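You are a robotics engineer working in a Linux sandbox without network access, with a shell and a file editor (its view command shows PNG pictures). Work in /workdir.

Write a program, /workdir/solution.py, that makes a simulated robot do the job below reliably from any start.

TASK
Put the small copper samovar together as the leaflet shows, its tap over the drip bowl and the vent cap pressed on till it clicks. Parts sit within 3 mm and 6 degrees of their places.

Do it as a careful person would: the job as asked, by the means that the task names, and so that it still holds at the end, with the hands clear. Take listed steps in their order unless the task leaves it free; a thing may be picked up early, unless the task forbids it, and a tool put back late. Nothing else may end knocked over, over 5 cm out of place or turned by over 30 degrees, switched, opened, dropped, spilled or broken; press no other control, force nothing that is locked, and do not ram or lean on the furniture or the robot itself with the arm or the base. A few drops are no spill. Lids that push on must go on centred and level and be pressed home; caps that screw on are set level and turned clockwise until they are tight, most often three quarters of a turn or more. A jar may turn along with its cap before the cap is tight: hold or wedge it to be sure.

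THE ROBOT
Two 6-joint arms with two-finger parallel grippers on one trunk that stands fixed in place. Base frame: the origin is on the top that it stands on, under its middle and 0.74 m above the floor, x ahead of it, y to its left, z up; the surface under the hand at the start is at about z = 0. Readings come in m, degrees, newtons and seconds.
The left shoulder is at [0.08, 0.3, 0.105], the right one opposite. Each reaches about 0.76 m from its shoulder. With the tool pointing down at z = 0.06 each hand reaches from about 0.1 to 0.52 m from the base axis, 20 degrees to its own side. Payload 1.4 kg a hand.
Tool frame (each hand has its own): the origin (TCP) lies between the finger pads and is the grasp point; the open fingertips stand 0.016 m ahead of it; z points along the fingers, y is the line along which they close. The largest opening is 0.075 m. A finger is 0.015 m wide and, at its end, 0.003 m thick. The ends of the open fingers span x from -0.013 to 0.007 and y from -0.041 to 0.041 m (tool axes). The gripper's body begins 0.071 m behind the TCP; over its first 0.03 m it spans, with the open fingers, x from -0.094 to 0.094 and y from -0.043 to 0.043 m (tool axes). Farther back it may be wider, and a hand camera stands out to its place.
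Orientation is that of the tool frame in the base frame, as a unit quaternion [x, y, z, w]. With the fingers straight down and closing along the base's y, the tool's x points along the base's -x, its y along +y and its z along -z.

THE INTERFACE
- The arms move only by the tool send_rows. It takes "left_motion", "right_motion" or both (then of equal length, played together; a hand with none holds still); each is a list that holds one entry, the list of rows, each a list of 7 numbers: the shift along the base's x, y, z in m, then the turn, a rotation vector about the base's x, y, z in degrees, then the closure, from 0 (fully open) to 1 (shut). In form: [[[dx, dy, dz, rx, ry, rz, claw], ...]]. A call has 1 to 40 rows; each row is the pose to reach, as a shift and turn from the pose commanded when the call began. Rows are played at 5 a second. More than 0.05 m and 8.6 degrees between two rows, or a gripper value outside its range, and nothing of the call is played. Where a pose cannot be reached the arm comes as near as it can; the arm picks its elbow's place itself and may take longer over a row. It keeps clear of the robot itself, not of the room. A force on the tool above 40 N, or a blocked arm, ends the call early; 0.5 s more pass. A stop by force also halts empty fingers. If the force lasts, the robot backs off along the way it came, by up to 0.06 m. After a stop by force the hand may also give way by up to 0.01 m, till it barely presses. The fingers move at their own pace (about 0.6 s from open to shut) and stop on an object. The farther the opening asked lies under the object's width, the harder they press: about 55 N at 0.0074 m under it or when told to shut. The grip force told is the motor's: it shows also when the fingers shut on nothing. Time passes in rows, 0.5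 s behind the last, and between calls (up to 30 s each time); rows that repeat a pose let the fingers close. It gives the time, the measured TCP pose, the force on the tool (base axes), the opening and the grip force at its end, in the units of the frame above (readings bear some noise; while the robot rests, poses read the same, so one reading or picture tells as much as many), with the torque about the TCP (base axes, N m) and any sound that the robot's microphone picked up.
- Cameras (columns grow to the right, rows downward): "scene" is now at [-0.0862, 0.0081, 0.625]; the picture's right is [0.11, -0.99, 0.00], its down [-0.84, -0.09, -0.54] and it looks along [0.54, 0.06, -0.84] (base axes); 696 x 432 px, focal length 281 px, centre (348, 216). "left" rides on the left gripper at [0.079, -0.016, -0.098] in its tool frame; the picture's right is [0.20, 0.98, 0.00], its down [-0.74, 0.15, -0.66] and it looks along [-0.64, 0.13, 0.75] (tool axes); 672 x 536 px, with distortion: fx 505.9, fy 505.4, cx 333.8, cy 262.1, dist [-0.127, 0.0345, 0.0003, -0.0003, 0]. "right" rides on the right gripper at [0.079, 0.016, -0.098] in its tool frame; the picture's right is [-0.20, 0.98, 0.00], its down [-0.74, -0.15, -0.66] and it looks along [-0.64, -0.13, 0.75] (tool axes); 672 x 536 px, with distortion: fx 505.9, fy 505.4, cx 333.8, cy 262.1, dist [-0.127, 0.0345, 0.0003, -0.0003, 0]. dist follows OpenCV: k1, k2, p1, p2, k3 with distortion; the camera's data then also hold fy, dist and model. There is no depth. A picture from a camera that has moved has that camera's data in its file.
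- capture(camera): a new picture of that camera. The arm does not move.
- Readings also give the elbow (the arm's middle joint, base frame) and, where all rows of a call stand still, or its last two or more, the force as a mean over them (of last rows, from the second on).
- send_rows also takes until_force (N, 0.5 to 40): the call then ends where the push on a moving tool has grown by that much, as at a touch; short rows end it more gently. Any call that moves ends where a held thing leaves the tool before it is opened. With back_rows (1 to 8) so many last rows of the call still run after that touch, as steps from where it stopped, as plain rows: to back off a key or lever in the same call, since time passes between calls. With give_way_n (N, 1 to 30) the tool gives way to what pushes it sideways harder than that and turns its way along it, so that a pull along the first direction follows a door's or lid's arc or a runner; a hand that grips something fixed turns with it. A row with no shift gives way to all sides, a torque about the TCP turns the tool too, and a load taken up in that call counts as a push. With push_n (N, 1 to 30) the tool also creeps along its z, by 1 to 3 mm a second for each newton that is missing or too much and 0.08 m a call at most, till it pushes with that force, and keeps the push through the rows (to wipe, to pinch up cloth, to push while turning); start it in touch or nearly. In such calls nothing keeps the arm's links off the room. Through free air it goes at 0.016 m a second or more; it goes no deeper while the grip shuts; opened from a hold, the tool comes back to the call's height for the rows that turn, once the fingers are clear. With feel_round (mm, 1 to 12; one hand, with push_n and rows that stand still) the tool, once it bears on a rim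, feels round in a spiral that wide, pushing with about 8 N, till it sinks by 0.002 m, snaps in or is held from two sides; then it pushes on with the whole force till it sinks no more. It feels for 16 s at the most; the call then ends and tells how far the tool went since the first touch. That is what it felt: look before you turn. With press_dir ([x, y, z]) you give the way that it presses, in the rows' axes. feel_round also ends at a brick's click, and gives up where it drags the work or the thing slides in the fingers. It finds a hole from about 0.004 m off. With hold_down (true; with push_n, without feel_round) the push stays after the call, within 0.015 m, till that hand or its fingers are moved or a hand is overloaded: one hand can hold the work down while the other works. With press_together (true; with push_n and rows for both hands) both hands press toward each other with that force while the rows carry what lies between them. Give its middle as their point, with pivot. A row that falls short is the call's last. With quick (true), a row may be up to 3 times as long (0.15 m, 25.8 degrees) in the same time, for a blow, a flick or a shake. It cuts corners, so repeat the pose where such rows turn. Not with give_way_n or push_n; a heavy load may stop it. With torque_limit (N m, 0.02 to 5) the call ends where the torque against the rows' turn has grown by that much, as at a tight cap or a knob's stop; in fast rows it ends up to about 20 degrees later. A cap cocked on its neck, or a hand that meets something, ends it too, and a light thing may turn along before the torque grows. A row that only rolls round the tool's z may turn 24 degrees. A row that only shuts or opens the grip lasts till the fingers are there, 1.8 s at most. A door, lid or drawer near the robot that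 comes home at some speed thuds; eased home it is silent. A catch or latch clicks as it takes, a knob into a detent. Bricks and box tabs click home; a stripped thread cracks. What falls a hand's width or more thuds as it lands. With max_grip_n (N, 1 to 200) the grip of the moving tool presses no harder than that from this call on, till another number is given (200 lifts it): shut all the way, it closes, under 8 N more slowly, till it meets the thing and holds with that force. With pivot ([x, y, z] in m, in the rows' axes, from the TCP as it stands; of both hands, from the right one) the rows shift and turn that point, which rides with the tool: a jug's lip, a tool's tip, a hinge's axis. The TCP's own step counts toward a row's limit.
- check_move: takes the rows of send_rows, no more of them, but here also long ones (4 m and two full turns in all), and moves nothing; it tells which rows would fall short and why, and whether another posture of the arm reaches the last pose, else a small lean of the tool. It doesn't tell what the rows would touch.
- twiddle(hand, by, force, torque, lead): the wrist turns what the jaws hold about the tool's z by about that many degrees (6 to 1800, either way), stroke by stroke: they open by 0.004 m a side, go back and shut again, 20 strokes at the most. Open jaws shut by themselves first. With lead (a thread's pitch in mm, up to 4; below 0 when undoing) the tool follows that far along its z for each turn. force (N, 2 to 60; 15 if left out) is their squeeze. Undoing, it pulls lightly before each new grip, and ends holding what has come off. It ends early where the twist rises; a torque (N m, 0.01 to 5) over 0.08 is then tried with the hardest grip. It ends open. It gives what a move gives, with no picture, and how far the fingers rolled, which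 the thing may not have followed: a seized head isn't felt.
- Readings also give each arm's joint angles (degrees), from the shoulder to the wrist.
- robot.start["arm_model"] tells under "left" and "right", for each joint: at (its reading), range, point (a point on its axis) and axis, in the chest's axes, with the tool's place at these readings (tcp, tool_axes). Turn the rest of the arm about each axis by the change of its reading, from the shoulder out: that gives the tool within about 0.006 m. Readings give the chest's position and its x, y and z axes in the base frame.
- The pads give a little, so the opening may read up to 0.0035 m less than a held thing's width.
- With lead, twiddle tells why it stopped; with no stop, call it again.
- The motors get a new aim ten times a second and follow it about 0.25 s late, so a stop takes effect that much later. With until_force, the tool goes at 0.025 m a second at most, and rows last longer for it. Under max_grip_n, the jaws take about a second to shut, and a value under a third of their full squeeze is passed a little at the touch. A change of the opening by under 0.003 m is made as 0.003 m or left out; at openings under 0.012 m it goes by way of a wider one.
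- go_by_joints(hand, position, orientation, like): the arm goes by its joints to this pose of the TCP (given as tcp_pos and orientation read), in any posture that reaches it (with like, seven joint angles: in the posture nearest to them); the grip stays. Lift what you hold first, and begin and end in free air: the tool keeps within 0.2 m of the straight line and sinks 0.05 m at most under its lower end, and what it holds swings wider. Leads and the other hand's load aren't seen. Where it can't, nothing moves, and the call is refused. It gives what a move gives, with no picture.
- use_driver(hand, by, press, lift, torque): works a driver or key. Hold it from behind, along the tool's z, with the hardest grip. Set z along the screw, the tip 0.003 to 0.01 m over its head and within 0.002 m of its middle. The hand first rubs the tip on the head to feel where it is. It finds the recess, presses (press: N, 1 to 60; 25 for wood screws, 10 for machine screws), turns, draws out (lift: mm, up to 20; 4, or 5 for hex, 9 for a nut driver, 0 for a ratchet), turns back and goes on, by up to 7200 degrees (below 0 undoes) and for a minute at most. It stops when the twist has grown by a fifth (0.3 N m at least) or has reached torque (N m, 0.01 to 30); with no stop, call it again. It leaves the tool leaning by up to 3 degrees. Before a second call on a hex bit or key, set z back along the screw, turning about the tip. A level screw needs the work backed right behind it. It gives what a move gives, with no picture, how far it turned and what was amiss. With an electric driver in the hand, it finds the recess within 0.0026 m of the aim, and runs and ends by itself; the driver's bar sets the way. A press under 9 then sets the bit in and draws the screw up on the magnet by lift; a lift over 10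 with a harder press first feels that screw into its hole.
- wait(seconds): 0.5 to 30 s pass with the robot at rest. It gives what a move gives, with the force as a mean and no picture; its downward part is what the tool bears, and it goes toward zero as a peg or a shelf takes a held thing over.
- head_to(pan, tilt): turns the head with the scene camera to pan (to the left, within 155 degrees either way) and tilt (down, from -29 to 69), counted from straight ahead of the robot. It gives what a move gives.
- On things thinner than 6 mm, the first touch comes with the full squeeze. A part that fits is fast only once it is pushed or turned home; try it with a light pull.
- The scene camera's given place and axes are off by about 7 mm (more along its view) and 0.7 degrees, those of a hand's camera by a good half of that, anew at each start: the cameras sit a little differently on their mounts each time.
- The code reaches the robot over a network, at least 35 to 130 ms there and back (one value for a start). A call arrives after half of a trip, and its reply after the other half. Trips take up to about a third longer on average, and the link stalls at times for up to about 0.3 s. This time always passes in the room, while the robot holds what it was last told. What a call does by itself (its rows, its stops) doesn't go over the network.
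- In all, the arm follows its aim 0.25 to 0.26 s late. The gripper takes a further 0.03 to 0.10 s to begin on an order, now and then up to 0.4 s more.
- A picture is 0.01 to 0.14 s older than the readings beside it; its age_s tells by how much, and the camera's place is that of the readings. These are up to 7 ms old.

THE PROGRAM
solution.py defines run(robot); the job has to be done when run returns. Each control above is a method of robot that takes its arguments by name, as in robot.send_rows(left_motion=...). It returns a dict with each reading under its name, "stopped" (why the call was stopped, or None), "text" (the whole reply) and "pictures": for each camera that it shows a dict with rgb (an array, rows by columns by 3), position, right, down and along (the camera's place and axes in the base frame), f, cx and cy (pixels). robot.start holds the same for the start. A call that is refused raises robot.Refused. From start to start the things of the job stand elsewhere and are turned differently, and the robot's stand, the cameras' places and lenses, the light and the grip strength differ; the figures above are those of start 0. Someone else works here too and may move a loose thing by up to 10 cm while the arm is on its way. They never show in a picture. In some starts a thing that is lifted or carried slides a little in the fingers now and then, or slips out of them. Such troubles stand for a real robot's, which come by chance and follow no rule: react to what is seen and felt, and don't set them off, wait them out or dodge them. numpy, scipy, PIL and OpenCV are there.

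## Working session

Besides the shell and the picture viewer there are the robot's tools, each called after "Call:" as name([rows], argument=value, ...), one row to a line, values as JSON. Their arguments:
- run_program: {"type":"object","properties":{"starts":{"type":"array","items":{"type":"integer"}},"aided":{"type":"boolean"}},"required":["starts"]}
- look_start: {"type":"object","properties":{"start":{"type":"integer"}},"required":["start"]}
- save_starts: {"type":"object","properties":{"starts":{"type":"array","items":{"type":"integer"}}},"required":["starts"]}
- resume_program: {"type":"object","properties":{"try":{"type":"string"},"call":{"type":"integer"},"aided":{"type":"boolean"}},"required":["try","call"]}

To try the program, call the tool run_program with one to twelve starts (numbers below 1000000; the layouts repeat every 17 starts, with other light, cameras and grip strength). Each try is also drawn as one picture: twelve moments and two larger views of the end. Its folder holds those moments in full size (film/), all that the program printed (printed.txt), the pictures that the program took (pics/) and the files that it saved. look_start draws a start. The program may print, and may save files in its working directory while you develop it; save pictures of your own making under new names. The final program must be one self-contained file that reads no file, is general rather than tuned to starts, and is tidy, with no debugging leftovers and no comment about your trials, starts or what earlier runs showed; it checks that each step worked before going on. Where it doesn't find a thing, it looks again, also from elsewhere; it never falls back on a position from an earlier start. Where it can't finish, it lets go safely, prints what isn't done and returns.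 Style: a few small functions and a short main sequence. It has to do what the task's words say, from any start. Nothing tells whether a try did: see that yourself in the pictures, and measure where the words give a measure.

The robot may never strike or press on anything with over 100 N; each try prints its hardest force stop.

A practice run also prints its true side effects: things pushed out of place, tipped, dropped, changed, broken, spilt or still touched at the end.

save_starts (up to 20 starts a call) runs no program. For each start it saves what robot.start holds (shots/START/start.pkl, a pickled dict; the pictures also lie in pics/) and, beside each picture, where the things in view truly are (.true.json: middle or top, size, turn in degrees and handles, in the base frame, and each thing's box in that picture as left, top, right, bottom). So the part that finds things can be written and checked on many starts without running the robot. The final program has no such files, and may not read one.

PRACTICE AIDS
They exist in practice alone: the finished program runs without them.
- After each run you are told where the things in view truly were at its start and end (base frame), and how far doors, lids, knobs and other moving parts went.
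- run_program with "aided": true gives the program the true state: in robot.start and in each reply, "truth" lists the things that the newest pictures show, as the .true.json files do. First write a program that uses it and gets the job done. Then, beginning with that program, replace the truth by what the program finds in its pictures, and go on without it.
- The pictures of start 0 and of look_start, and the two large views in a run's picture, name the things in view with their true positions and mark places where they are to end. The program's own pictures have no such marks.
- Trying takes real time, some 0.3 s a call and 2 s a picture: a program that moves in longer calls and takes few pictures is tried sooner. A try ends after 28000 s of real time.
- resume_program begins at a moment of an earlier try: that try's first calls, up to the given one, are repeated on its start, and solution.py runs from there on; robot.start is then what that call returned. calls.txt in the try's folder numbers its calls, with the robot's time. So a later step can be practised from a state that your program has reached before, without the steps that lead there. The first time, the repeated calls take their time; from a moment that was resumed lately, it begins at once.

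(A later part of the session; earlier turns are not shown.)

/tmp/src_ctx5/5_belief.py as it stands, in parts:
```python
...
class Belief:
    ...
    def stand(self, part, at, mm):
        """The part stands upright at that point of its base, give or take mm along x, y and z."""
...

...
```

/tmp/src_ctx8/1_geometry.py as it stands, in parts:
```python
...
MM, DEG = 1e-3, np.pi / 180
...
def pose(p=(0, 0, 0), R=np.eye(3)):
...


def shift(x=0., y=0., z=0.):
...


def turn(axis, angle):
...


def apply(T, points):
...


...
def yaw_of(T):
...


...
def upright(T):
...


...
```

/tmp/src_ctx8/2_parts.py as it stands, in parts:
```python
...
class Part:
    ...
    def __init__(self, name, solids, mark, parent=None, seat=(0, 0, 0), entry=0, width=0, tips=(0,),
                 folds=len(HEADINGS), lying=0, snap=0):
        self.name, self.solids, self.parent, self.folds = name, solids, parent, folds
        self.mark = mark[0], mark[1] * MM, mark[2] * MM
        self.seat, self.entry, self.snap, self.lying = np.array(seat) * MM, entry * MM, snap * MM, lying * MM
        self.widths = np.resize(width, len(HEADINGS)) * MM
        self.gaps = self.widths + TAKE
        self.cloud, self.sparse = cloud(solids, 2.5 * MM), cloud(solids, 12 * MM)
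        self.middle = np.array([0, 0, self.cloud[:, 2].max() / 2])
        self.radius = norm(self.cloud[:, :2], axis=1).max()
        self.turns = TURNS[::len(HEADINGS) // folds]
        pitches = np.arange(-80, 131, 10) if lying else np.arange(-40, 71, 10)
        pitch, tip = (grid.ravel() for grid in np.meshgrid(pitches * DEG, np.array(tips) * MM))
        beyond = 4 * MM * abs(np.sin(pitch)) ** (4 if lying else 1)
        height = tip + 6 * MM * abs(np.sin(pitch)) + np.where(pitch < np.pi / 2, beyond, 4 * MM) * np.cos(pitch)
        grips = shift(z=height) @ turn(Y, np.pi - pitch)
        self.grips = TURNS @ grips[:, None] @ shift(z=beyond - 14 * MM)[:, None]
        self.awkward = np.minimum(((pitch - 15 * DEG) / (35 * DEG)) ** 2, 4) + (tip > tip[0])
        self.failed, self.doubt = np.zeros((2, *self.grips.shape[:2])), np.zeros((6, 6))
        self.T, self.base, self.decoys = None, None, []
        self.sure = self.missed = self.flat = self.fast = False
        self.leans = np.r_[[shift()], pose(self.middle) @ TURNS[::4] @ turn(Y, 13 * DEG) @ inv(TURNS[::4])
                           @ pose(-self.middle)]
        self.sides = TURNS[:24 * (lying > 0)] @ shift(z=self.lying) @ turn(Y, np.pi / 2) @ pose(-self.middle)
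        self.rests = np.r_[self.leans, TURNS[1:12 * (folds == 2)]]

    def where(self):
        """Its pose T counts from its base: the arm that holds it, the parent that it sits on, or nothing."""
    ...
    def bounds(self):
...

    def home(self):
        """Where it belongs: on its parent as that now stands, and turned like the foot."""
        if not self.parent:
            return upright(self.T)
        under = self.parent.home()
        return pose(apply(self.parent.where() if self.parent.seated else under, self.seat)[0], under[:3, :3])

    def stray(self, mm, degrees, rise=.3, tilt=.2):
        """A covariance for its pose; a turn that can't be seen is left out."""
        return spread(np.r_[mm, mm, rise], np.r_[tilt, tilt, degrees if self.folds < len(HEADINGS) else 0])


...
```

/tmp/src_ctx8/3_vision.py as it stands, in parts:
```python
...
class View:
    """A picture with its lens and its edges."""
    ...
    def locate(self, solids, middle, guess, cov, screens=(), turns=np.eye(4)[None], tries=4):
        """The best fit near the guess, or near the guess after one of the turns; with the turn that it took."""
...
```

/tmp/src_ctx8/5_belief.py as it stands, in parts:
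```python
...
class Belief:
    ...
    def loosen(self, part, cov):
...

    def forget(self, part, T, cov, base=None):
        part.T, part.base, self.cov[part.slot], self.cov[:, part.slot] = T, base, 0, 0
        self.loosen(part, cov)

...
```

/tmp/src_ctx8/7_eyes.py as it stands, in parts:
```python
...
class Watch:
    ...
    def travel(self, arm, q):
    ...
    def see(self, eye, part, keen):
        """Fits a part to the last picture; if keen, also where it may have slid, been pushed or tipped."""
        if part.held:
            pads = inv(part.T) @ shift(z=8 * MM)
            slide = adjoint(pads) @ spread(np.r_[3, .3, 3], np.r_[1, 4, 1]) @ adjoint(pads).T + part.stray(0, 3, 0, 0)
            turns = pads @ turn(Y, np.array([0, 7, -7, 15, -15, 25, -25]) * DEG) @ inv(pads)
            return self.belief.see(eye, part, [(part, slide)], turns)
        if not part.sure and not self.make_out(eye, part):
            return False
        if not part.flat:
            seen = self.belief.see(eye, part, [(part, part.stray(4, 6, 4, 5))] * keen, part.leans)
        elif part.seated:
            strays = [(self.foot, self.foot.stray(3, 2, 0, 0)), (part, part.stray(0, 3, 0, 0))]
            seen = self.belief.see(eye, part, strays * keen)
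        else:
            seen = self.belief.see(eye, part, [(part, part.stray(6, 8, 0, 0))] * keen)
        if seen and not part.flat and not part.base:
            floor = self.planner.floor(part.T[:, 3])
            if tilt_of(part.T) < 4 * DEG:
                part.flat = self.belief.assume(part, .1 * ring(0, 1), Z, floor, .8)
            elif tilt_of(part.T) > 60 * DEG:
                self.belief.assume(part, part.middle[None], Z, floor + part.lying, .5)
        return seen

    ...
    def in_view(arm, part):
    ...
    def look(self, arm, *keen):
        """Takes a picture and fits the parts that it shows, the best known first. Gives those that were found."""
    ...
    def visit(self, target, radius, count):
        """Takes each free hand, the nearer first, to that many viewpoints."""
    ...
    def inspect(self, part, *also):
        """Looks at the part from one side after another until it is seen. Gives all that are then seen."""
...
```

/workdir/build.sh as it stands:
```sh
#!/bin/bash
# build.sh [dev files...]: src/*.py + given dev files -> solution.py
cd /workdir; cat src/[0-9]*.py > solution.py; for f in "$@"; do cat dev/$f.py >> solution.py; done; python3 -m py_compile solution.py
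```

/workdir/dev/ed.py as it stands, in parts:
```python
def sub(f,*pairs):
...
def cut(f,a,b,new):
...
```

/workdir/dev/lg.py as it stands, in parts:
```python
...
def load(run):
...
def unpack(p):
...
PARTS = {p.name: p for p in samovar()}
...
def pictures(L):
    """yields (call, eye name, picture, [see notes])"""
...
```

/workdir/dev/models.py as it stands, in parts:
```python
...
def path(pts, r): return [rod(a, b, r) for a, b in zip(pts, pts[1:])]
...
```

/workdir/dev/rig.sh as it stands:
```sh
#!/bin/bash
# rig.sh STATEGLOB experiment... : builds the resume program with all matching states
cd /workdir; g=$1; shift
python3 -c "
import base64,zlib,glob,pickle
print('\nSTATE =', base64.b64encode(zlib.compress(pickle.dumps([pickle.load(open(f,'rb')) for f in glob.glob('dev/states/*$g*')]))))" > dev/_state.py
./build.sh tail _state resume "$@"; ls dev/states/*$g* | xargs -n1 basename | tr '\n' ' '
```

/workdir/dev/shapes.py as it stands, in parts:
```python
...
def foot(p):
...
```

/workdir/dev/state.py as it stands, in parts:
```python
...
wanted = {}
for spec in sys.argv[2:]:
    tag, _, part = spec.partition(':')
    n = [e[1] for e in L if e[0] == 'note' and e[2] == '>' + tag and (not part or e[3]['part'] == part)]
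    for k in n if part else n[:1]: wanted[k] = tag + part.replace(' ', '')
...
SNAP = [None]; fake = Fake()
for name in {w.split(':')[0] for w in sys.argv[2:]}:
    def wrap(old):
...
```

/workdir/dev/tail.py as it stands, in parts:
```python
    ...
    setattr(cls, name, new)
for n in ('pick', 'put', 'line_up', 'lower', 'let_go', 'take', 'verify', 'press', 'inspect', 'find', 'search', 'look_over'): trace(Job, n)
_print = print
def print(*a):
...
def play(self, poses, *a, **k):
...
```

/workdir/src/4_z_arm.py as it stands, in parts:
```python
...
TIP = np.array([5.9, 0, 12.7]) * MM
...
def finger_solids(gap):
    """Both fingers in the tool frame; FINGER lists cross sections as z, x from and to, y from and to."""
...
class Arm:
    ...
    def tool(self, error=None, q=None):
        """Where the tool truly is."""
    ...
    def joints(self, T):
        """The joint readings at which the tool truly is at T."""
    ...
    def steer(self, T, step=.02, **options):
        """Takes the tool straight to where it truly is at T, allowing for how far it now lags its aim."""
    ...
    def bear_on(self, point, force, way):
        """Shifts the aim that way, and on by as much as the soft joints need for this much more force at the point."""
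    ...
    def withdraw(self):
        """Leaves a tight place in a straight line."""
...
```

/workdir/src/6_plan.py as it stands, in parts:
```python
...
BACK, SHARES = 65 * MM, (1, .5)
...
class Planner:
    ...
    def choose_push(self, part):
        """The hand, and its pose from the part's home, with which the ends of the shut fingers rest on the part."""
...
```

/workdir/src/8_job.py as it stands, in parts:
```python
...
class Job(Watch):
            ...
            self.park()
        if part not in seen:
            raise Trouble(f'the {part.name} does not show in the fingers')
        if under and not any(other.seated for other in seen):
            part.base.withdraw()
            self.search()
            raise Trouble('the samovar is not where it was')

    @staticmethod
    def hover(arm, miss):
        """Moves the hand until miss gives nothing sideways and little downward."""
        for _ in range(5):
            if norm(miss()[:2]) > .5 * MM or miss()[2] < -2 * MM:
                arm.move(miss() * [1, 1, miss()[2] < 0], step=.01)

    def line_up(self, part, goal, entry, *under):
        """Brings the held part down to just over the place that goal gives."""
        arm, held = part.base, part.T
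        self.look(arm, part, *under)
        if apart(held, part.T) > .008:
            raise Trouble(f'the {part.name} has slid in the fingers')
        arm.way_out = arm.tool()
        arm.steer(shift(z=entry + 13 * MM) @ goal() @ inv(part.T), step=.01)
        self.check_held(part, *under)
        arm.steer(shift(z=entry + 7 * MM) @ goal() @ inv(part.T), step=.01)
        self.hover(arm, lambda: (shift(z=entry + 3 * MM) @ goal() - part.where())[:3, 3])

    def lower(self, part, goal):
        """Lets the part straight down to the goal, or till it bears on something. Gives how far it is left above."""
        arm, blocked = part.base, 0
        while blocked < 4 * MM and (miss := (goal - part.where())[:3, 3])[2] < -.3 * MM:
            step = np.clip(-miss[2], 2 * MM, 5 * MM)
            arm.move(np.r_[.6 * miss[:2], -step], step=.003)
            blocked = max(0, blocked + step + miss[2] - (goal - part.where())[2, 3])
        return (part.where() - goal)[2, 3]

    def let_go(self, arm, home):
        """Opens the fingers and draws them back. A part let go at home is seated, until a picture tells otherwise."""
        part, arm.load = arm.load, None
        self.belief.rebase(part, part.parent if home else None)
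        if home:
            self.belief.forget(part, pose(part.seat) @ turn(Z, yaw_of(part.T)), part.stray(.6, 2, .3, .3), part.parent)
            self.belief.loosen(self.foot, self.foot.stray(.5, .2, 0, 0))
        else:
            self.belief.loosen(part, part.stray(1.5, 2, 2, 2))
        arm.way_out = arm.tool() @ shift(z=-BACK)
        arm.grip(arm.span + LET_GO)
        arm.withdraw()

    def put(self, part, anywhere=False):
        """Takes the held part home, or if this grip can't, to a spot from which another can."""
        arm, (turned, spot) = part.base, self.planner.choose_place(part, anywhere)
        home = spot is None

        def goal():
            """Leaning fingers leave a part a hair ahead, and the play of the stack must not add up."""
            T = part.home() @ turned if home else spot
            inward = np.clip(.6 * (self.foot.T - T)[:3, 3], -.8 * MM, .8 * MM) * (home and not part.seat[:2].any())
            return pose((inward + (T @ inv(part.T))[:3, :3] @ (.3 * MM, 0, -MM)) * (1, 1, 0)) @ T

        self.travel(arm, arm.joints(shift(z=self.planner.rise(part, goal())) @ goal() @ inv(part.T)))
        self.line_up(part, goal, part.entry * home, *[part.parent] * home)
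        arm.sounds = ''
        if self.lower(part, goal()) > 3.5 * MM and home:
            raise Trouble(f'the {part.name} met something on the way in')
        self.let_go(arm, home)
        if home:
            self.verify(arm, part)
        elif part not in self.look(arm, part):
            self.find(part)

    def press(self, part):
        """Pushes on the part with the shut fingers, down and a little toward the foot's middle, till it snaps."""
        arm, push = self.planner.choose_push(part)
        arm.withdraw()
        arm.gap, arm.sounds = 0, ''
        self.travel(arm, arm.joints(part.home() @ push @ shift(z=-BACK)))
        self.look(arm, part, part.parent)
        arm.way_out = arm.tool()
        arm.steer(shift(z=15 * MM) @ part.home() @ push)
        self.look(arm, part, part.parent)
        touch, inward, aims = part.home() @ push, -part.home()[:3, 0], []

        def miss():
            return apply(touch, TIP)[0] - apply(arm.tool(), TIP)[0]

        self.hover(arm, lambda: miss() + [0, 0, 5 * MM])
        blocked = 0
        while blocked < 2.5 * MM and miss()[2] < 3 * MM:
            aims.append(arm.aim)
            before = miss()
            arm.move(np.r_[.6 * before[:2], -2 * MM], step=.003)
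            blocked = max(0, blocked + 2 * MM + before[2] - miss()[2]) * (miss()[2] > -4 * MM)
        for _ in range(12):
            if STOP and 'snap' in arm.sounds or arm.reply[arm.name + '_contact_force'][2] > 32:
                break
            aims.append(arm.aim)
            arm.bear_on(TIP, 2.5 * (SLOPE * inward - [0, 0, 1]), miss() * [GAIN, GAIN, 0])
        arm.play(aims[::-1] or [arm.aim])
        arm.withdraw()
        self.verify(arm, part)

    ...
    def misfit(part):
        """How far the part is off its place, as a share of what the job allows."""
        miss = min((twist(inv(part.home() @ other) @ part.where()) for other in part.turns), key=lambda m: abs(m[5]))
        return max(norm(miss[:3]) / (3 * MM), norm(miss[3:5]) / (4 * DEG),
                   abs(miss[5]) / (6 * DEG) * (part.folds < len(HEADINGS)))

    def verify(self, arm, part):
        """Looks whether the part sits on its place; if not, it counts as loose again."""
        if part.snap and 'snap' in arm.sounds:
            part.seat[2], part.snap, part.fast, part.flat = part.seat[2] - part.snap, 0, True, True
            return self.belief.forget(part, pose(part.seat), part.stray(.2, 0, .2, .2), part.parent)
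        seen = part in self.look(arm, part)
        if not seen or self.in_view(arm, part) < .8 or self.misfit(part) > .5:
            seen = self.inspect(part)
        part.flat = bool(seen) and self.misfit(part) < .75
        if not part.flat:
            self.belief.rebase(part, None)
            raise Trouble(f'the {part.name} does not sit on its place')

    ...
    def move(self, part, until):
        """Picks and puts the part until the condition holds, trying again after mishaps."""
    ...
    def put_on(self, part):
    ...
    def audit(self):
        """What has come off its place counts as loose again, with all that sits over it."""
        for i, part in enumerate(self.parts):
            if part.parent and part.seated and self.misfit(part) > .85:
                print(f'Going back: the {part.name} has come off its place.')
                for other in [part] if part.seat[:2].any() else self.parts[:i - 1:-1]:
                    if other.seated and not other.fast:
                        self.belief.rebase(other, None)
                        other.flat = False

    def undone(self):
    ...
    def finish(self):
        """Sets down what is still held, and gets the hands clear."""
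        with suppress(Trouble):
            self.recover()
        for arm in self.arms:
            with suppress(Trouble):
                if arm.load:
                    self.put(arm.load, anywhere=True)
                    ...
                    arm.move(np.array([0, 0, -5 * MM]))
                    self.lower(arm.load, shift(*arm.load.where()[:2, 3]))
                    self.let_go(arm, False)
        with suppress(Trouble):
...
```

Call:
resume_program(try="025_start53", call=229, aided=true)

```text
start 53: the program ran to its end; ended at 457 s after 46 calls; force stops 0; side effects: none; picture: runs/035_start53/film.png
truly, at the start (base frame, m): iron grate middle [0.141, 0.206, 0.012], turned -90.0 degrees; brass drip bowl middle [0.219, 0.082, 0.019], turned 6.0 degrees; copper samovar tank middle [0.407, 0.228, 0.07], turned -106.0 degrees; brass tap key middle [0.183, -0.154, 0.028], turned 112.0 degrees; copper samovar lid middle [0.42, -0.248, 0.02], turned 0.0 degrees; brass crown middle [0.38, -0.428, 0.018], turned 153.0 degrees; small white teapot middle [0.261, -0.297, 0.034], turned 2.0 degrees; steel tea infuser middle [0.062, 0.11, 0.02], turned -31.0 degrees; small teapot lid middle [0.058, -0.15, 0.013], turned 34.0 degrees; brass vent cap middle [0.263, -0.193, 0.015], turned -155.0 degrees; samovar foot middle [0.31, -0.04, 0.028], turned -90.0 degrees; green tray middle [0.33, -0.04, 0.01], turned -90.0 degrees; samovar leaflet middle [0.651, -0.053, 0.193], turned -89.0 degrees
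truly, at the end (base frame, m): brass drip bowl middle [0.242, -0.039, 0.024], turned 7.0 degrees; copper samovar tank middle [0.324, -0.039, 0.104], turned -90.0 degrees; brass tap key middle [0.266, -0.04, 0.094], turned 87.0 degrees; copper samovar lid middle [0.35, -0.039, 0.138], turned -90.0 degrees; small white teapot middle [0.261, -0.297, 0.034], turned 2.0 degrees; steel tea infuser middle [0.062, 0.11, 0.02], turned -31.0 degrees; small teapot lid middle [0.058, -0.15, 0.013], turned 34.0 degrees; brass vent cap middle [0.393, -0.039, 0.143], turned -63.0 degrees; samovar foot middle [0.31, -0.04, 0.028], turned -90.0 degrees; green tray middle [0.33, -0.04, 0.01], turned -90.0 degrees; samovar leaflet middle [0.651, -0.053, 0.193], turned -89.0 degrees
[2 0 4]2N t0/0 | [1 -0 2]-3N t0/0 | [2 -0 1]6N t0/0 | [1 0 1]8N t0/1 | [1 0 0]1N t0/1 | [1 0 -0]10N t0/1 | [-0 0 -1]12N t0/1 | [-0 0 -2]10N t0/2 | [-0 -1 -3]11N t0/4 SNAP | [-1 -2 -4]12N t0/4 SNAP | [0 -2 -4]16N t0/4 SNAP | [-1 -2 -5]18N t1/4 SNAP | [-0 -1 -7]20N t1/5 SNAP | [0 -1 -8]21N t2/5 SNAP | [-0 -1 -10]21N t2/5 SNAP | [-2 -1 -11]23N t1/5 SNAP | [4 1 3]-5N t0/0 SNAP | [-31 -0 61]-4N t0/0 SNAP
46 calls 46 cpu 4 clock 457.2
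```

Call:
resume_program(try="026_start56", call=242, aided=true)

```text
start 56: the program ran to its end; ended at 526 s after 47 calls; force stops 0; side effects: none; picture: runs/036_start56/film.png
truly, at the start (base frame, m): iron grate middle [0.178, -0.183, 0.012], turned -57.0 degrees; brass drip bowl middle [0.269, 0.297, 0.019], turned -141.0 degrees; copper samovar tank middle [0.454, 0.239, 0.07], turned -100.0 degrees; brass tap key middle [0.437, -0.383, 0.022], turned 150.0 degrees; copper samovar lid middle [0.46, -0.13, 0.02], turned -90.0 degrees; brass crown middle [0.534, -0.343, 0.018], turned -93.0 degrees; small white teapot middle [0.353, -0.271, 0.034], turned 88.0 degrees; steel tea infuser middle [0.137, 0.13, 0.02], turned 68.0 degrees; small teapot lid middle [0.27, -0.177, 0.019], turned -60.0 degrees; brass vent cap middle [0.335, -0.082, 0.015], turned -156.0 degrees; samovar foot middle [0.36, 0.01, 0.028], turned -90.0 degrees; green tray middle [0.38, 0.01, 0.01], turned -90.0 degrees; samovar leaflet middle [0.702, -0.017, 0.193], turned -88.0 degrees
truly, at the end (base frame, m): brass drip bowl middle [0.291, 0.01, 0.024], turned 158.0 degrees; copper samovar tank middle [0.374, 0.01, 0.104], turned -89.0 degrees; brass tap key middle [0.316, 0.009, 0.094], turned -89.0 degrees; copper samovar lid middle [0.4, 0.011, 0.138], turned -90.0 degrees; brass crown middle [0.534, -0.343, 0.018], turned -93.0 degrees; small white teapot middle [0.353, -0.271, 0.034], turned 88.0 degrees; steel tea infuser middle [0.137, 0.13, 0.02], turned 68.0 degrees; small teapot lid middle [0.27, -0.177, 0.019], turned -60.0 degrees; brass vent cap middle [0.443, 0.011, 0.143], turned -107.0 degrees; samovar foot middle [0.36, 0.01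, 0.028], turned -90.0 degrees; green tray middle [0.38, 0.01, 0.01], turned -90.0 degrees; samovar leaflet middle [0.702, -0.017, 0.193], turned -88.0 degrees
[2 0 1]4N t0/0 | [2 -0 1]5N t0/0 | [1 -0 1]4N t0/0 | [0 -1 1]-0N t0/0 | [1 0 0]6N t0/1 | [0 -1 -0]9N t0/1 | [1 1 -1]3N t0/1 | [-1 0 -2]8N t0/1 | [-1 1 -3]7N t0/1 | [-1 2 -5]14N t0/1 SNAP | [-1 2 -5]18N t0/1 SNAP | [-1 2 -7]18N t1/1 SNAP | [-0 2 -9]18N t3/3 SNAP | [2 0 -9]20N t4/4 SNAP | [2 3 -10]24N t4/4 SNAP | [1 2 -12]24N t4/4 SNAP | [-1 1 -15]26N t3/3 SNAP | [1 -1 3]-4N t0/0 SNAP | [-28 9 58]-7N t0/0 SNAP
47 calls 47 cpu 5 clock 526.0
```

```bash
cd /workdir; export OMP_NUM_THREADS=1; cat > dev/ky.py <<'EOF'
from lg import *
key=PARTS['tap key']
for d in sorted(sum([glob.glob('/workdir/runs/%s*'%a) for a in sys.argv[1:]],[])):
    if not glob.glob(d+'/**/log.pkl',recursive=True): continue
    L=load(d); out=[]
    for c,eye,p,notes in pictures(L):
        for n in notes:
            if n['part']=='tap key' and eye!='scene' and len(n['scores'])>1 and n['truth'] and n['truth']['centre'][2]>.09 and n['moved']!='MAKEOUT':
                v=View(unpack(p)); scr=[(PARTS[s].solids if s!='hand' else finger_solids(n['opening']),T) for s,T in n['screens']]
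                g=n['guess']; W=n['camera']@g; true=(n['truth']['yaw']+180)%180-90
                cov=n['S']+key.stray(0,6,0,0)
                f=v.locate(key.solids,key.middle,g,cov,scr,turn(Z,np.array([0,-7,7,-14,14])*DEG),tries=6)
                sd=inv(f.told+inv(cov))[5,5]**.5/DEG
                y=lambda T:(yaw_of(T)/DEG+90)%180-90
                out.append('%d%s %+.0f/%+.0f(%.1f)'%(c,'H'*n['held'],y(n['where'])-true,y(n['camera']@f.T)-true,sd)+(' T%+d'%true if abs(true)>3 else ''))
    print(d[-12:],*out,sep=' | ')
EOF
python3 dev/ky.py 025 026 027 029
```

```text
/025_start40 | 142H -0/+0(0.6) | 144H -0/+0(0.6) | 155 -0/-0(0.5) | 339 -0/+1(0.6)
/025_start41 | 152H +0/+0(0.7) | 154H +0/-1(0.6) | 165 +0/+0(0.4) | 392 -0/-0(0.6) | 399 -0/+0(0.7)
/025_start44
/025_start46 | 167H -1/-2(0.6) | 169H -1/-2(0.6) | 177 -0/-0(0.4) | 457 -0/-1(0.7)
/025_start53 | 153H -0/+0(0.6) | 155H +0/+1(0.6) | 167 -0/-1(0.5) | 169 -1/-1(0.6) | 397 +0/+1(0.5) | 403 +0/-0(0.7)
/025_start67 | 186H +0/-1(0.6) | 188H -0/-1(0.5) | 199 +1/+1(0.4) | 509 -0/+0(0.6)
/026_start52 | 170H -1/-1(0.7) | 172H -0/-0(0.7) | 185 -1/-1(0.5) | 370 -1/-1(0.7)
/026_start54 | 254H +0/+0(0.6) | 256H +1/+2(0.6) | 270 -0/-0(0.5)
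/026_start56 | 176H -1/-0(0.7) | 178H -0/-0(0.7) | 188 -1/-1(0.5) | 417 -1/+0(0.6) | 424 -1/-1(0.8)
/026_start61 | 170H +2/+1(0.6) | 172H +1/-0(0.5) | 182 +1/+1(0.4) | 382 +1/+1(0.7)
/026_start64 | 151H +0/-0(0.6) | 153H +0/+0(0.5) | 166 +0/+0(0.4) | 378 +1/+0(0.7) | 384 +1/+0(0.7)
/026_start66 | 204H +0/+0(0.6) | 206H +1/+1(0.6) | 215 +1/+0(0.4) | 499 +0/+1(0.7)
/027_start55 | 157H +1/-0(0.6) | 159H +1/-0(0.6) | 170 +1/+1(0.4) | 387 +1/+1(0.5) | 394 +1/-0(0.6)
/027_start59 | 179H -0/+1(0.5) | 181H -0/-0(0.6) | 190 -0/-0(0.4) | 392 -0/-1(0.7)
/027_start60 | 192H +1/+1(0.6) | 194H +0/-0(0.6) | 205 +1/+1(0.4) | 394 +1/+1(0.6)
/027_start62 | 181H +0/-0(0.6) | 183H -0/-1(0.6) | 192 -0/-0(0.4) | 374 -0/+0(0.7) | 381 -1/-2(0.8)
/027_start65 | 204H +1/-1(0.6) | 206H +1/-1(0.6) | 217 +0/+0(0.4) | 428 +1/+2(0.8) | 435 +1/-0(0.7)
/027_start71 | 211H +0/+0(0.5) | 213H +0/+1(0.5) | 222 -0/-0(0.6) | 419 +1/+1(0.7) | 425 +1/+2(0.8)
29_start1003 | 149H +3/+7(1.5) | 151H +4/+8(1.4) | 165 +9/-4(1.6) T-10 | 380 +2/+5(0.7) T-14 | 390 +1/+1(0.4) T-14 | 392 +1/+2(0.4) T-14 | 397H +1/+0(0.7) T-13 | 399H +1/+1(0.7) T-8 | 401H +1/+1(0.7) T-7 | 411 +0/+1(0.4) | 413 +0/+0(0.6) | 417 +2/+2(0.8)
```

```bash
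cd /workdir; export OMP_NUM_THREADS=1; python3 - <<'EOF'
import sys; sys.path.insert(0,'dev')
from ed import *
sub('src/2_parts.py',
'''        self.mark = mark[0], mark[1] * MM, mark[2] * MM
''','''        self.mark, self.under = (mark[0], mark[1] * MM, mark[2] * MM), [parent, *parent.under] if parent else []
''')
sub('src/5_belief.py',
'''    def forget(self, part, T, cov, base=None):
''','''    def jostle(self, part, degrees):
        """All that the part sits on may have given a little."""
        for other in part.under:
            self.loosen(other, other.stray(.1, degrees, 0, 0) if other.parent else other.stray(.5, .2, 0, 0))

    def turn_doubt(self, part):
        return self.cov[part.slot, part.slot][5, 5] ** .5

    def forget(self, part, T, cov, base=None):
''')
sub('src/7_eyes.py',
'''            strays = [(self.foot, self.foot.stray(3, 2, 0, 0)), (part, part.stray(0, 3, 0, 0))]
''','''            strays = [(p, p.stray(0, 3, 0, 0) if p.parent else p.stray(3, 1.5, 0, 0)) for p in (part, *part.under)]
''')
cut('src/8_job.py','    def lower(self, part, goal):','    def let_go','''    @staticmethod
    def lower(arm, miss, give=4 * MM):
        """Moves the hand straight down until miss gives nothing, or till it bears on something."""
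        blocked = 0
        while blocked < give and (before := miss())[2] < -.3 * MM:
            step = np.clip(-before[2], 2 * MM, 5 * MM)
            arm.move(np.r_[.6 * before[:2], -step], step=.003)
            blocked = max(0, blocked + step + before[2] - miss()[2])

''')
sub('src/8_job.py',
'''            self.belief.forget(part, pose(part.seat) @ turn(Z, yaw_of(part.T)), part.stray(.6, 2, .3, .3), part.parent)
            self.belief.loosen(self.foot, self.foot.stray(.5, .2, 0, 0))
''','''            self.belief.forget(part, pose(part.seat) @ turn(Z, yaw_of(part.T)), part.stray(.6, 4, .3, .3), part.parent)
            self.belief.jostle(part, .7)
''',
'''        if self.lower(part, goal()) > 3.5 * MM and home:
''','''        self.lower(arm, lambda: (goal() - part.where())[:3, 3])
        if home and (part.where() - goal())[2, 3] > 3.5 * MM:
''',
'''                    self.lower(arm.load, shift(*arm.load.where()[:2, 3]))
''','''                    self.lower(arm, lambda: arm.load.where()[:3, 3] * (0, 0, -1))
''',
'''"""How far the part is off its place, as a share of what the job allows."""''','''"""How far the part is off its place, as a share of what will just do."""''',
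'abs(miss[5]) / (6 * DEG)','abs(miss[5]) / (5 * DEG)',
'''        if not seen or self.in_view(arm, part) < .8 or self.misfit(part) > .5:
''','''        if not seen or self.in_view(arm, part) < .8 or self.misfit(part) > .5 or self.belief.turn_doubt(part) > DEG:
''')
cut('src/8_job.py','    def press(self, part):','    @staticmethod\n    def misfit','''    def press(self, part):
        """Presses on the part with the shut fingers, then looks whether what it sits on has stayed put."""
        arm, push = self.planner.choose_push(part)
        arm.withdraw()
        arm.gap, arm.sounds = 0, ''
        self.travel(arm, arm.joints(part.home() @ push @ shift(z=-BACK)))
        self.look(arm, part, part.parent)
        arm.way_out = arm.tool()
        arm.steer(shift(z=15 * MM) @ part.home() @ push)
        self.look(arm, part, part.parent)
        self.belief.jostle(part, 2.5)
        self.push_down(arm, apply(part.home() @ push, TIP)[0], -part.home()[:3, 0])
        arm.withdraw()
        self.verify(arm, part)
        self.inspect(part.parent)

    def push_down(self, arm, point, inward):
        """Sets the fingers' TIP on the point and pushes ever harder till it snaps; a little inward, so nothing tips."""
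        def miss():
            return point - apply(arm.tool(), TIP)[0]

        self.hover(arm, lambda: miss() + (0, 0, 5 * MM))
        aims = [arm.aim]
        self.lower(arm, miss, give=2.5 * MM)
        while 'snap' not in arm.sounds and len(aims) < 16 and arm.reply[arm.name + '_contact_force'][2] < 32:
            aims.append(arm.aim)
            arm.bear_on(TIP, 2.5 * (.08 * inward - (0, 0, 1)), miss() * (.7, .7, 0))
        arm.play(aims[::-1])

''')
sub('dev/state.py',"    tag, _, part = spec.partition(':')\n","    if '@' in spec: wanted[int(spec.split('@')[1])] = spec.split('@')[0]; continue\n    tag, _, part = spec.partition(':')\n",
"{w.split(':')[0] for w in sys.argv[2:]}","{w.split(':')[0].split('@')[0] for w in sys.argv[2:]}")
EOF
sed -i "s/for n in ('pick', 'put', 'line_up', 'lower', 'let_go',/for n in ('pick', 'put', 'line_up', 'push_down', 'let_go',/" dev/tail.py
grep -n "goal" src/8_job.py
(python3 dev/state.py 029_start1003 verify@164 verify@263 put@147) 2>&1 | tail -3 &
(python3 dev/state.py 027_start55 press; python3 dev/state.py 027_start60 press) | tail -3; wait
```

```text
77:    def line_up(self, part, goal, entry, *under):
78:        """Brings the held part down to just over the place that goal gives."""
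84:        arm.steer(shift(z=entry + 13 * MM) @ goal() @ inv(part.T), step=.01)
86:        arm.steer(shift(z=entry + 7 * MM) @ goal() @ inv(part.T), step=.01)
87:        self.hover(arm, lambda: (shift(z=entry + 3 * MM) @ goal() - part.where())[:3, 3])
116:        def goal():
122:        self.travel(arm, arm.joints(shift(z=self.planner.rise(part, goal())) @ goal() @ inv(part.T)))
123:        self.line_up(part, goal, part.entry * home, *[part.parent] * home)
125:        self.lower(arm, lambda: (goal() - part.where())[:3, 3])
126:        if home and (part.where() - goal())[2, 3] > 3.5 * MM:
/workdir/dev/states/029_start1003_put_147.pkl
/workdir/dev/states/029_start1003_verify_164.pkl
/workdir/dev/states/029_start1003_verify_263.pkl
/workdir/dev/states/027_start55_press_225.pkl
/workdir/dev/states/027_start60_press_262.pkl
```

```bash
cd /workdir; export OMP_NUM_THREADS=1; cat > dev/x_rest.py <<'EOF'

def experiment(job):
    cap, key = job.parts[6], job.parts[4]
    if cap.seated:
        job.belief.jostle(cap, 2.5); job.arms[0].sounds = 'snap'; job.verify(job.arms[0], cap); job.inspect(cap.parent); job.audit(); last = 7
    else:
        job.belief.forget(key, key.T, key.stray(.6, 4, .3, .3), key.parent); last = 4
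        try: job.verify(job.arms[1], key)
        except Trouble as t: print(t)
    while job.undone()[0] in job.parts[:last + 1]:
        job.put_on(job.undone()[0]); job.audit()
    job.finish()
EOF
dev/rig.sh 1003_verify x_rest
```

```text
029_start1003_verify_164.pkl 029_start1003_verify_263.pkl 
```

Call:
resume_program(try="029_start1003", call=164, aided=true)

```text
start 1003: the program ran to its end; ended at 337 s after 5 calls; force stops 0; side effects: none; picture: runs/037_start1003/film.png
truly, at the start (base frame, m): iron grate middle [0.125, 0.156, 0.012], turned -170.0 degrees; brass drip bowl middle [0.17, 0.35, 0.013], turned -144.0 degrees; copper samovar tank middle [0.47, 0.3, 0.07], turned 164.0 degrees; brass tap key middle [0.551, -0.093, 0.022], turned -71.0 degrees; copper samovar lid middle [0.46, -0.03, 0.02], turned -90.0 degrees; brass crown middle [0.508, -0.168, 0.024], turned -12.0 degrees; small white teapot middle [0.449, -0.284, 0.028], turned 157.0 degrees; steel tea infuser middle [0.314, 0.384, 0.026], turned -93.0 degrees; small teapot lid middle [0.149, 0.01, 0.013], turned -65.0 degrees; brass vent cap middle [0.185, 0.246, 0.009], turned -155.0 degrees; samovar foot middle [0.36, 0.11, 0.028], turned -90.0 degrees; green tray middle [0.38, 0.11, 0.01], turned -90.0 degrees; samovar leaflet middle [0.705, 0.136, 0.193], turned -90.0 degrees
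truly, at the end (base frame, m): brass drip bowl middle [0.292, 0.109, 0.024], turned 157.0 degrees; copper samovar tank middle [0.374, 0.11, 0.104], turned -89.0 degrees; brass tap key middle [0.316, 0.109, 0.094], turned -100.0 degrees; copper samovar lid middle [0.46, -0.03, 0.02], turned -90.0 degrees; brass crown middle [0.508, -0.168, 0.024], turned -12.0 degrees; small white teapot middle [0.449, -0.284, 0.028], turned 157.0 degrees; steel tea infuser middle [0.314, 0.384, 0.026], turned -93.0 degrees; small teapot lid middle [0.149, 0.01, 0.013], turned -65.0 degrees; brass vent cap middle [0.185, 0.246, 0.009], turned -155.0 degrees
5 calls 5 cpu 3 clock 337.3
```

Call:
resume_program(try="029_start1003", call=263, aided=true)

```text
start 1003: the program ran to its end; ended at 666 s after 111 calls; force stops 0; side effects: none; picture: runs/038_start1003/film.png
truly, at the start (base frame, m): iron grate middle [0.125, 0.156, 0.012], turned -170.0 degrees; brass drip bowl middle [0.17, 0.35, 0.013], turned -144.0 degrees; copper samovar tank middle [0.47, 0.3, 0.07], turned 164.0 degrees; brass tap key middle [0.551, -0.093, 0.022], turned -71.0 degrees; copper samovar lid middle [0.46, -0.03, 0.02], turned -90.0 degrees; brass crown middle [0.508, -0.168, 0.024], turned -12.0 degrees; small white teapot middle [0.449, -0.284, 0.028], turned 157.0 degrees; steel tea infuser middle [0.314, 0.384, 0.026], turned -93.0 degrees; small teapot lid middle [0.149, 0.01, 0.013], turned -65.0 degrees; brass vent cap middle [0.185, 0.246, 0.009], turned -155.0 degrees; samovar foot middle [0.36, 0.11, 0.028], turned -90.0 degrees; green tray middle [0.38, 0.11, 0.01], turned -90.0 degrees; samovar leaflet middle [0.705, 0.136, 0.193], turned -90.0 degrees
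truly, at the end (base frame, m): brass drip bowl middle [0.292, 0.109, 0.024], turned 157.0 degrees; copper samovar tank middle [0.374, 0.111, 0.104], turned -94.0 degrees; brass tap key middle [0.317, 0.115, 0.094], turned -89.0 degrees; copper samovar lid middle [0.4, 0.11, 0.138], turned -89.0 degrees; brass crown middle [0.4, 0.11, 0.166], turned 3.0 degrees; small white teapot middle [0.449, -0.284, 0.028], turned 157.0 degrees; steel tea infuser middle [0.314, 0.384, 0.026], turned -93.0 degrees; small teapot lid middle [0.149, 0.01, 0.013], turned -65.0 degrees
2 Going back: the tap key has come off its place.
2 Going back: the lid has come off its place.
2 Going back: the vent cap has come off its place.
52 Going back: the vent cap has come off its place.
111 calls 111 cpu 52 clock 665.6
```

```bash
cd /workdir; export OMP_NUM_THREADS=1; python3 dev/lg.py 037 see | grep -E "key|>" | cut -c1-170; python3 dev/lg.py 038 see | grep -E "see . (foot|tank|lid|tap key) [ H]|>(pick|put|verify|let)|print" | sed -e 's/inn \[[^]]*\]//; s/e-t \[[^]]*\]//; s/tilt [0-9]*\/[0-9]*//' | cut -c1-100; python3 dev/ov.py 037 /tmp/o.png 1,3 "tap key"
```

```text
0 >verify right
1  see r tap key  ok 0.51/0.52 inn [-1.7 0.5 0.4] [0 0 -2]  e-t [-6.5 5.9 -0.3] tilt 0/0 yaw -2/-10
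1 >inspect tap key
3  see r tap key  ok 0.45/0.47 inn [0.6 0.1 -0.3] [0 -0 -1]  e-t [-5.8 6.1 -0.4] tilt 0/0 yaw -3/-10
0 >verify left
2  see l tank  ok 0.64  [-0 0 -3]    yaw -2/-2
2  see l lid  ok 0.73/0.73  [0 -0 -4]    yaw -6/-7
2 print {'text': 'Going back: the tap key has come off its place.'}
2 print {'text': 'Going back: the lid has come off its place.'}
2 print {'text': 'Going back: the vent cap has come off its place.'}
2 >pick lid
4  see l tank  ok 0.69  [-0 -0 0]    yaw -2/-2
4  see l lid  ok 0.68/0.69  [-0 -0 -0]    yaw -6/-7
6  see l tank  ok 0.70  [-0 -0 -0]    yaw -2/-2
6  see l lid  ok 0.71/0.71  [0 -0 -0]    yaw -6/-7
11  see l lid HELD ok 0.75/0.75  [-0 -0 -0]    yaw -6/-7
11 >put lid
13  see l lid HELD ok 0.80/0.80  [-0 0 -0]    yaw 29/29
15  see l lid HELD ok 0.79/0.79  [-0 -0 0]    yaw 30/30
22 >let_go left
25  see l lid  ok 0.79/0.79  [0 0 -0]    yaw 30/30
25 >pick tap key
29  see r foot  ok 0.61  [0 0 0]    yaw 1/0
29  see r tank  ok 0.61  [-0 0 0]    yaw -1/-2
29  see r tap key  ok 0.45/0.58  [-1 0 -9] MOVED   yaw -12/-14
31  see r foot  ok 0.63  [0 0 0]    yaw 1/0
31  see r tank  ok 0.56  [-0 -0 0]    yaw -1/-2
31  see r lid  FAIL 0.37  [-0 0 0]    yaw 30/30
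31  see r tap key  ok 0.53/0.55  [-0 -0 -1]    yaw -13/-14
37  see r tank  ok 0.59  [-0 -0 0]    yaw -2/-3
37  see r lid  ok 0.64  [-0 0 0]    yaw 30/30
37  see r tap key HELD ok 0.60/0.60  [1 -1 -0]    yaw -13/-13
37 >put tap key
39  see r tank  ok 0.57/0.69  [0 -0 -2] MOVED   yaw -3/-3
39  see r lid  ok 0.49  [-0 -0 -0]    yaw 30/30
39  see r tap key HELD ok 0.62/0.62  [-0 -1 -0]    yaw 1/1
41  see r tank  ok 0.66/0.66  [0 0 -0]    yaw -3/-3
41  see r lid  ok 0.50  [0 -0 -0]    yaw 30/30
41  see r tap key HELD ok 0.64/0.64  [-0 -0 -0]    yaw 1/1
49 >let_go right
51 >verify right
52  see r tank  ok 0.63  [0 -0 -0]    yaw -3/-4
52  see r lid  FAIL 0.00  [0 0 -0]    yaw 30/30
52  see r tap key  ok 0.53/0.53  [-0 0 1]    yaw 2/1
52 print {'text': 'Going back: the vent cap has come off its place.'}
52 >pick lid
56  see l lid  ok 0.78/0.78  [-0 0 0]    yaw 30/30
58  see l lid  ok 0.80/0.80  [0 0 -0]    yaw 30/30
63  see l lid HELD ok 0.79/0.79  [-0 0 0]    yaw 30/30
63 >put lid
65  see l lid HELD ok 0.75/0.75  [0 0 -0]    yaw 0/0
65  see l tank  ok 0.76/0.77  [0 0 0]    yaw -3/-4
67  see l lid HELD ok 0.74/0.74  [-0 0 0]    yaw 1/0
67  see l tank  ok 0.70/0.72  [-0 0 0]    yaw -3/-4
81 >let_go left
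83 >verify left
84  see l tank  ok 0.68  [0 0 -0]    yaw -4/-4
84  see l lid  ok 0.71/0.71  [-0 -0 0]    yaw 1/1
84 >pick crown
95 >put crown
97  see l tank  ok 0.81/0.82  [-0 -0 0]    yaw -3/-4
99  see l tank  ok 0.73/0.72  [-0 0 0]    yaw -3/-4
107 >let_go left
109 >verify left
111 print {'text': 'calls 111 cpu 52 clock 665.6'}
```

View /tmp/o.png

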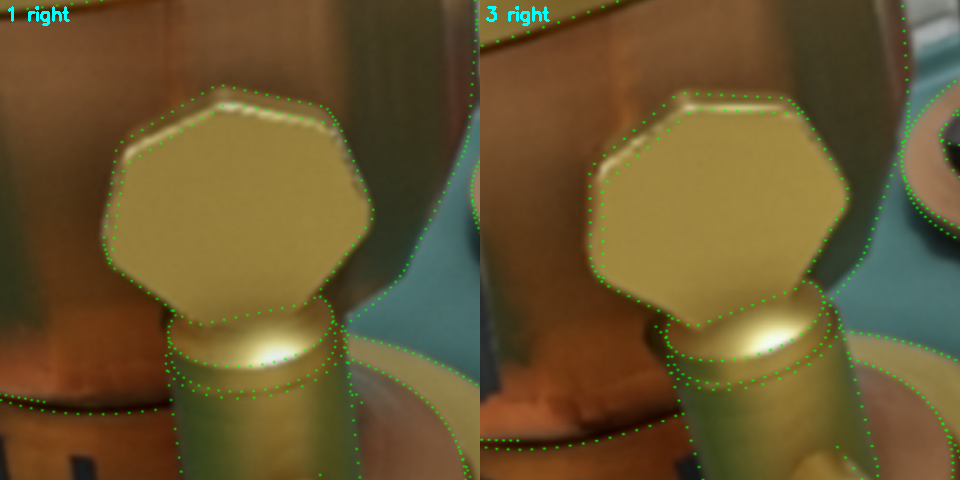

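```bash
cd /workdir; export OMP_NUM_THREADS=1; python3 - <<'EOF'
import sys; sys.path.insert(0,'dev')
from ed import *
cut('src/2_parts.py','    def home(self):','    def stray(','''    def home(self):
        """Where it belongs: on its parent as that now stands, and turned halfway from that to how that should stand."""
        if not self.parent:
            return upright(self.T)
        should = self.parent.home()
        stands = self.parent.where() if self.parent.seated else should
        askew = yaw_of(inv(should) @ stands) * (self.parent.folds == 1)
        return pose(apply(stands, self.seat)[0], should[:3, :3]) @ turn(Z, askew / 2)

''')
sub('src/8_job.py',
''' or self.misfit(part) > .5 or self.belief.turn_doubt(part) > DEG:
            seen = self.inspect(part)
''',''' or self.misfit(part) > .5:
            seen = self.inspect(part)
        views = self.visit(*part.bounds(), 3)
        while seen and self.belief.turn_doubt(part) > .8 * DEG and (arm := next(views, None)):
            self.look(arm, part)
''',
'if part.parent and part.seated and self.misfit(part) > .85:','if part.parent and part.seated and not part.fast and self.misfit(part) > .85:')
EOF
dev/rig.sh 1003_verify x_rest
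```

```text
029_start1003_verify_164.pkl 029_start1003_verify_263.pkl 
```

Call:
resume_program(try="029_start1003", call=164, aided=true)

```text
start 1003: the program ran to its end; ended at 383 s after 34 calls; force stops 0; side effects: none; picture: runs/039_start1003/film.png
truly, at the start (base frame, m): iron grate middle [0.125, 0.156, 0.012], turned -170.0 degrees; brass drip bowl middle [0.17, 0.35, 0.013], turned -144.0 degrees; copper samovar tank middle [0.47, 0.3, 0.07], turned 164.0 degrees; brass tap key middle [0.551, -0.093, 0.022], turned -71.0 degrees; copper samovar lid middle [0.46, -0.03, 0.02], turned -90.0 degrees; brass crown middle [0.508, -0.168, 0.024], turned -12.0 degrees; small white teapot middle [0.449, -0.284, 0.028], turned 157.0 degrees; steel tea infuser middle [0.314, 0.384, 0.026], turned -93.0 degrees; small teapot lid middle [0.149, 0.01, 0.013], turned -65.0 degrees; brass vent cap middle [0.185, 0.246, 0.009], turned -155.0 degrees; samovar foot middle [0.36, 0.11, 0.028], turned -90.0 degrees; green tray middle [0.38, 0.11, 0.01], turned -90.0 degrees; samovar leaflet middle [0.705, 0.136, 0.193], turned -90.0 degrees
truly, at the end (base frame, m): brass drip bowl middle [0.292, 0.109, 0.024], turned 157.0 degrees; copper samovar tank middle [0.373, 0.11, 0.104], turned -91.0 degrees; brass tap key middle [0.316, 0.111, 0.094], turned -90.0 degrees; copper samovar lid middle [0.46, -0.03, 0.02], turned -90.0 degrees; brass crown middle [0.508, -0.168, 0.024], turned -12.0 degrees; small white teapot middle [0.449, -0.284, 0.028], turned 157.0 degrees; steel tea infuser middle [0.314, 0.384, 0.026], turned -93.0 degrees; small teapot lid middle [0.149, 0.01, 0.013], turned -65.0 degrees; brass vent cap middle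 [0.185, 0.246, 0.009], turned -155.0 degrees; brass weight of 500 g middle [0.25, 0.9, 0.039], turned 90.0 degrees; brass weight of 200 g middle [0.25, 0.958, 0.031], turned 90.0 degrees
8 the tap key does not sit on its place
34 calls 34 cpu 16 clock 383.2
```

```bash
cd /workdir; export OMP_NUM_THREADS=1; python3 dev/lg.py 039 see | grep -E "see . (tank|tap key) [ H]|>(pick|put|verify|let)|print" | sed -e 's/inn \[[^]]*\]//; s/e-t \[[^]]*\]//; s/tilt [0-9]*\/[0-9]*//' | cut -c1-100
```

```text
0 >verify right
1  see r tank  ok 0.62  [-0 0 0]    yaw 1/1
1  see r tap key  ok 0.51/0.51  [0 0 -2]    yaw -1/-10
3  see r tank  ok 0.55  [0 0 0]    yaw 1/1
3  see r tap key  ok 0.43/0.46  [0 -0 -0]    yaw -2/-10
6  see r tank  ok 0.58  [0 -0 0]    yaw 1/1
6  see r tap key  ok 0.56/0.60  [-2 -0 -7] MOVED   yaw -8/-10
8  see r tank  ok 0.50  [-0 -0 0]    yaw 1/1
8  see r tap key  ok 0.41/0.41  [1 0 -1]    yaw -9/-10
8 print {'text': 'the tap key does not sit on its place'}
8 >pick tap key
10  see r tank  ok 0.61  [0 0 0]    yaw 1/1
10  see r tap key  ok 0.55/0.57  [0 0 0]    yaw -9/-10
12  see r tank  FAIL 0.35  [-0 -0 0]    yaw 1/1
12  see r tap key  ok 0.39/0.58  [0 0 0] MOVED   yaw -9/-10
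19  see r tank  ok 0.58  [-0 -0 0]    yaw 1/-1
19  see r tap key HELD ok 0.62/0.62  [0 -1 -0]    yaw -9/-9
19 >put tap key
21  see r tank  ok 0.56/0.68  [0 -0 -2] MOVED   yaw -0/-1
21  see r tap key HELD ok 0.62/0.62  [0 0 -0]    yaw 0/0
23  see r tank  ok 0.66/0.66  [0 0 0]    yaw -0/-1
23  see r tap key HELD ok 0.62/0.62  [0 -0 -0]    yaw 0/0
29 >let_go right
31 >verify right
32  see r tank  ok 0.62  [0 -0 0]    yaw -0/-1
32  see r tap key  ok 0.56/0.56  [-0 0 0]    yaw 1/0
34 print {'text': 'calls 34 cpu 16 clock 383.2'}
```

```bash
cd /workdir && cat build.sh && ls src dev && wc -l src/*.py && awk 'length>120 {print FILENAME": "FNR}' src/*.py; ./build.sh; python3 dev/unused.py; wc solution.py
```

```text
#!/bin/bash
# build.sh [dev files...]: src/*.py + given dev files -> solution.py
cd /workdir; cat src/[0-9]*.py > solution.py; for f in "$@"; do cat dev/$f.py >> solution.py; done; python3 -m py_compile solution.py
dev:
_par.py
_state.py
aided.py
arm0.py
ba.py
base0.py
best.py
bias.py
cal.pkl
cal0.py
cal1.py
cal2.py
col.py
crop.py
d1.py
d2.py
d3.py
d4.py
d5.py
d6.py
d7.py
d8.py
data.py
ed.py
f0.py
f1.py
f2.py
fin.py
fl.py
flex.py
flex2.py
furn.py
geo.py
hs.py
hv.py
kfit.py
kfit2.py
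kin.py
ky.py
lg.py
match.py
models.py
mont.py
moves.py
mv.py
near.py
o1
o2
obs0.pkl
obs_11.pkl
obs_14.pkl
obs_6.pkl
ov.py
peek.py
pl.py
plansim.py
poses_bowl.pkl
poses_cap.pkl
poses_crown.pkl
poses_foot.pkl
poses_grate.pkl
poses_infuser.pkl
poses_key.pkl
poses_lid.pkl
poses_pot.pkl
poses_tank.pkl
poses_top.pkl
pr.py
probe.py
rep.py
replay.py
resume.py
rig.sh
sf.sh
shape_bowl.json
shape_cap.json
shape_crown.json
shape_finger.json
shape_foot.json
shape_grate.json
shape_infuser.json
shape_key.json
shape_lid.json
shape_pot.json
shape_tank.json
shape_top.json
shapefit.py
shapes.json
shapes.py
sl.py
st.py
state.py
states
stiff.py
strip.py
sv.py
t1.py
tail.py
unused.py
x_rest.py
x_watch.py
yw.py

src:
1_geometry.py
2_parts.py
3_vision.py
4_survey.py
4_z_arm.py
5_belief.py
6_plan.py
7_eyes.py
8_job.py
9_main.py
  204 src/1_geometry.py
  163 src/2_parts.py
  149 src/3_vision.py
   74 src/4_survey.py
  191 src/4_z_arm.py
  158 src/5_belief.py
  217 src/6_plan.py
  225 src/7_eyes.py
  259 src/8_job.py
   15 src/9_main.py
 1655 total
long samovar 27
long see 27
long route 31
 1655 10791 84826 solution.py
```

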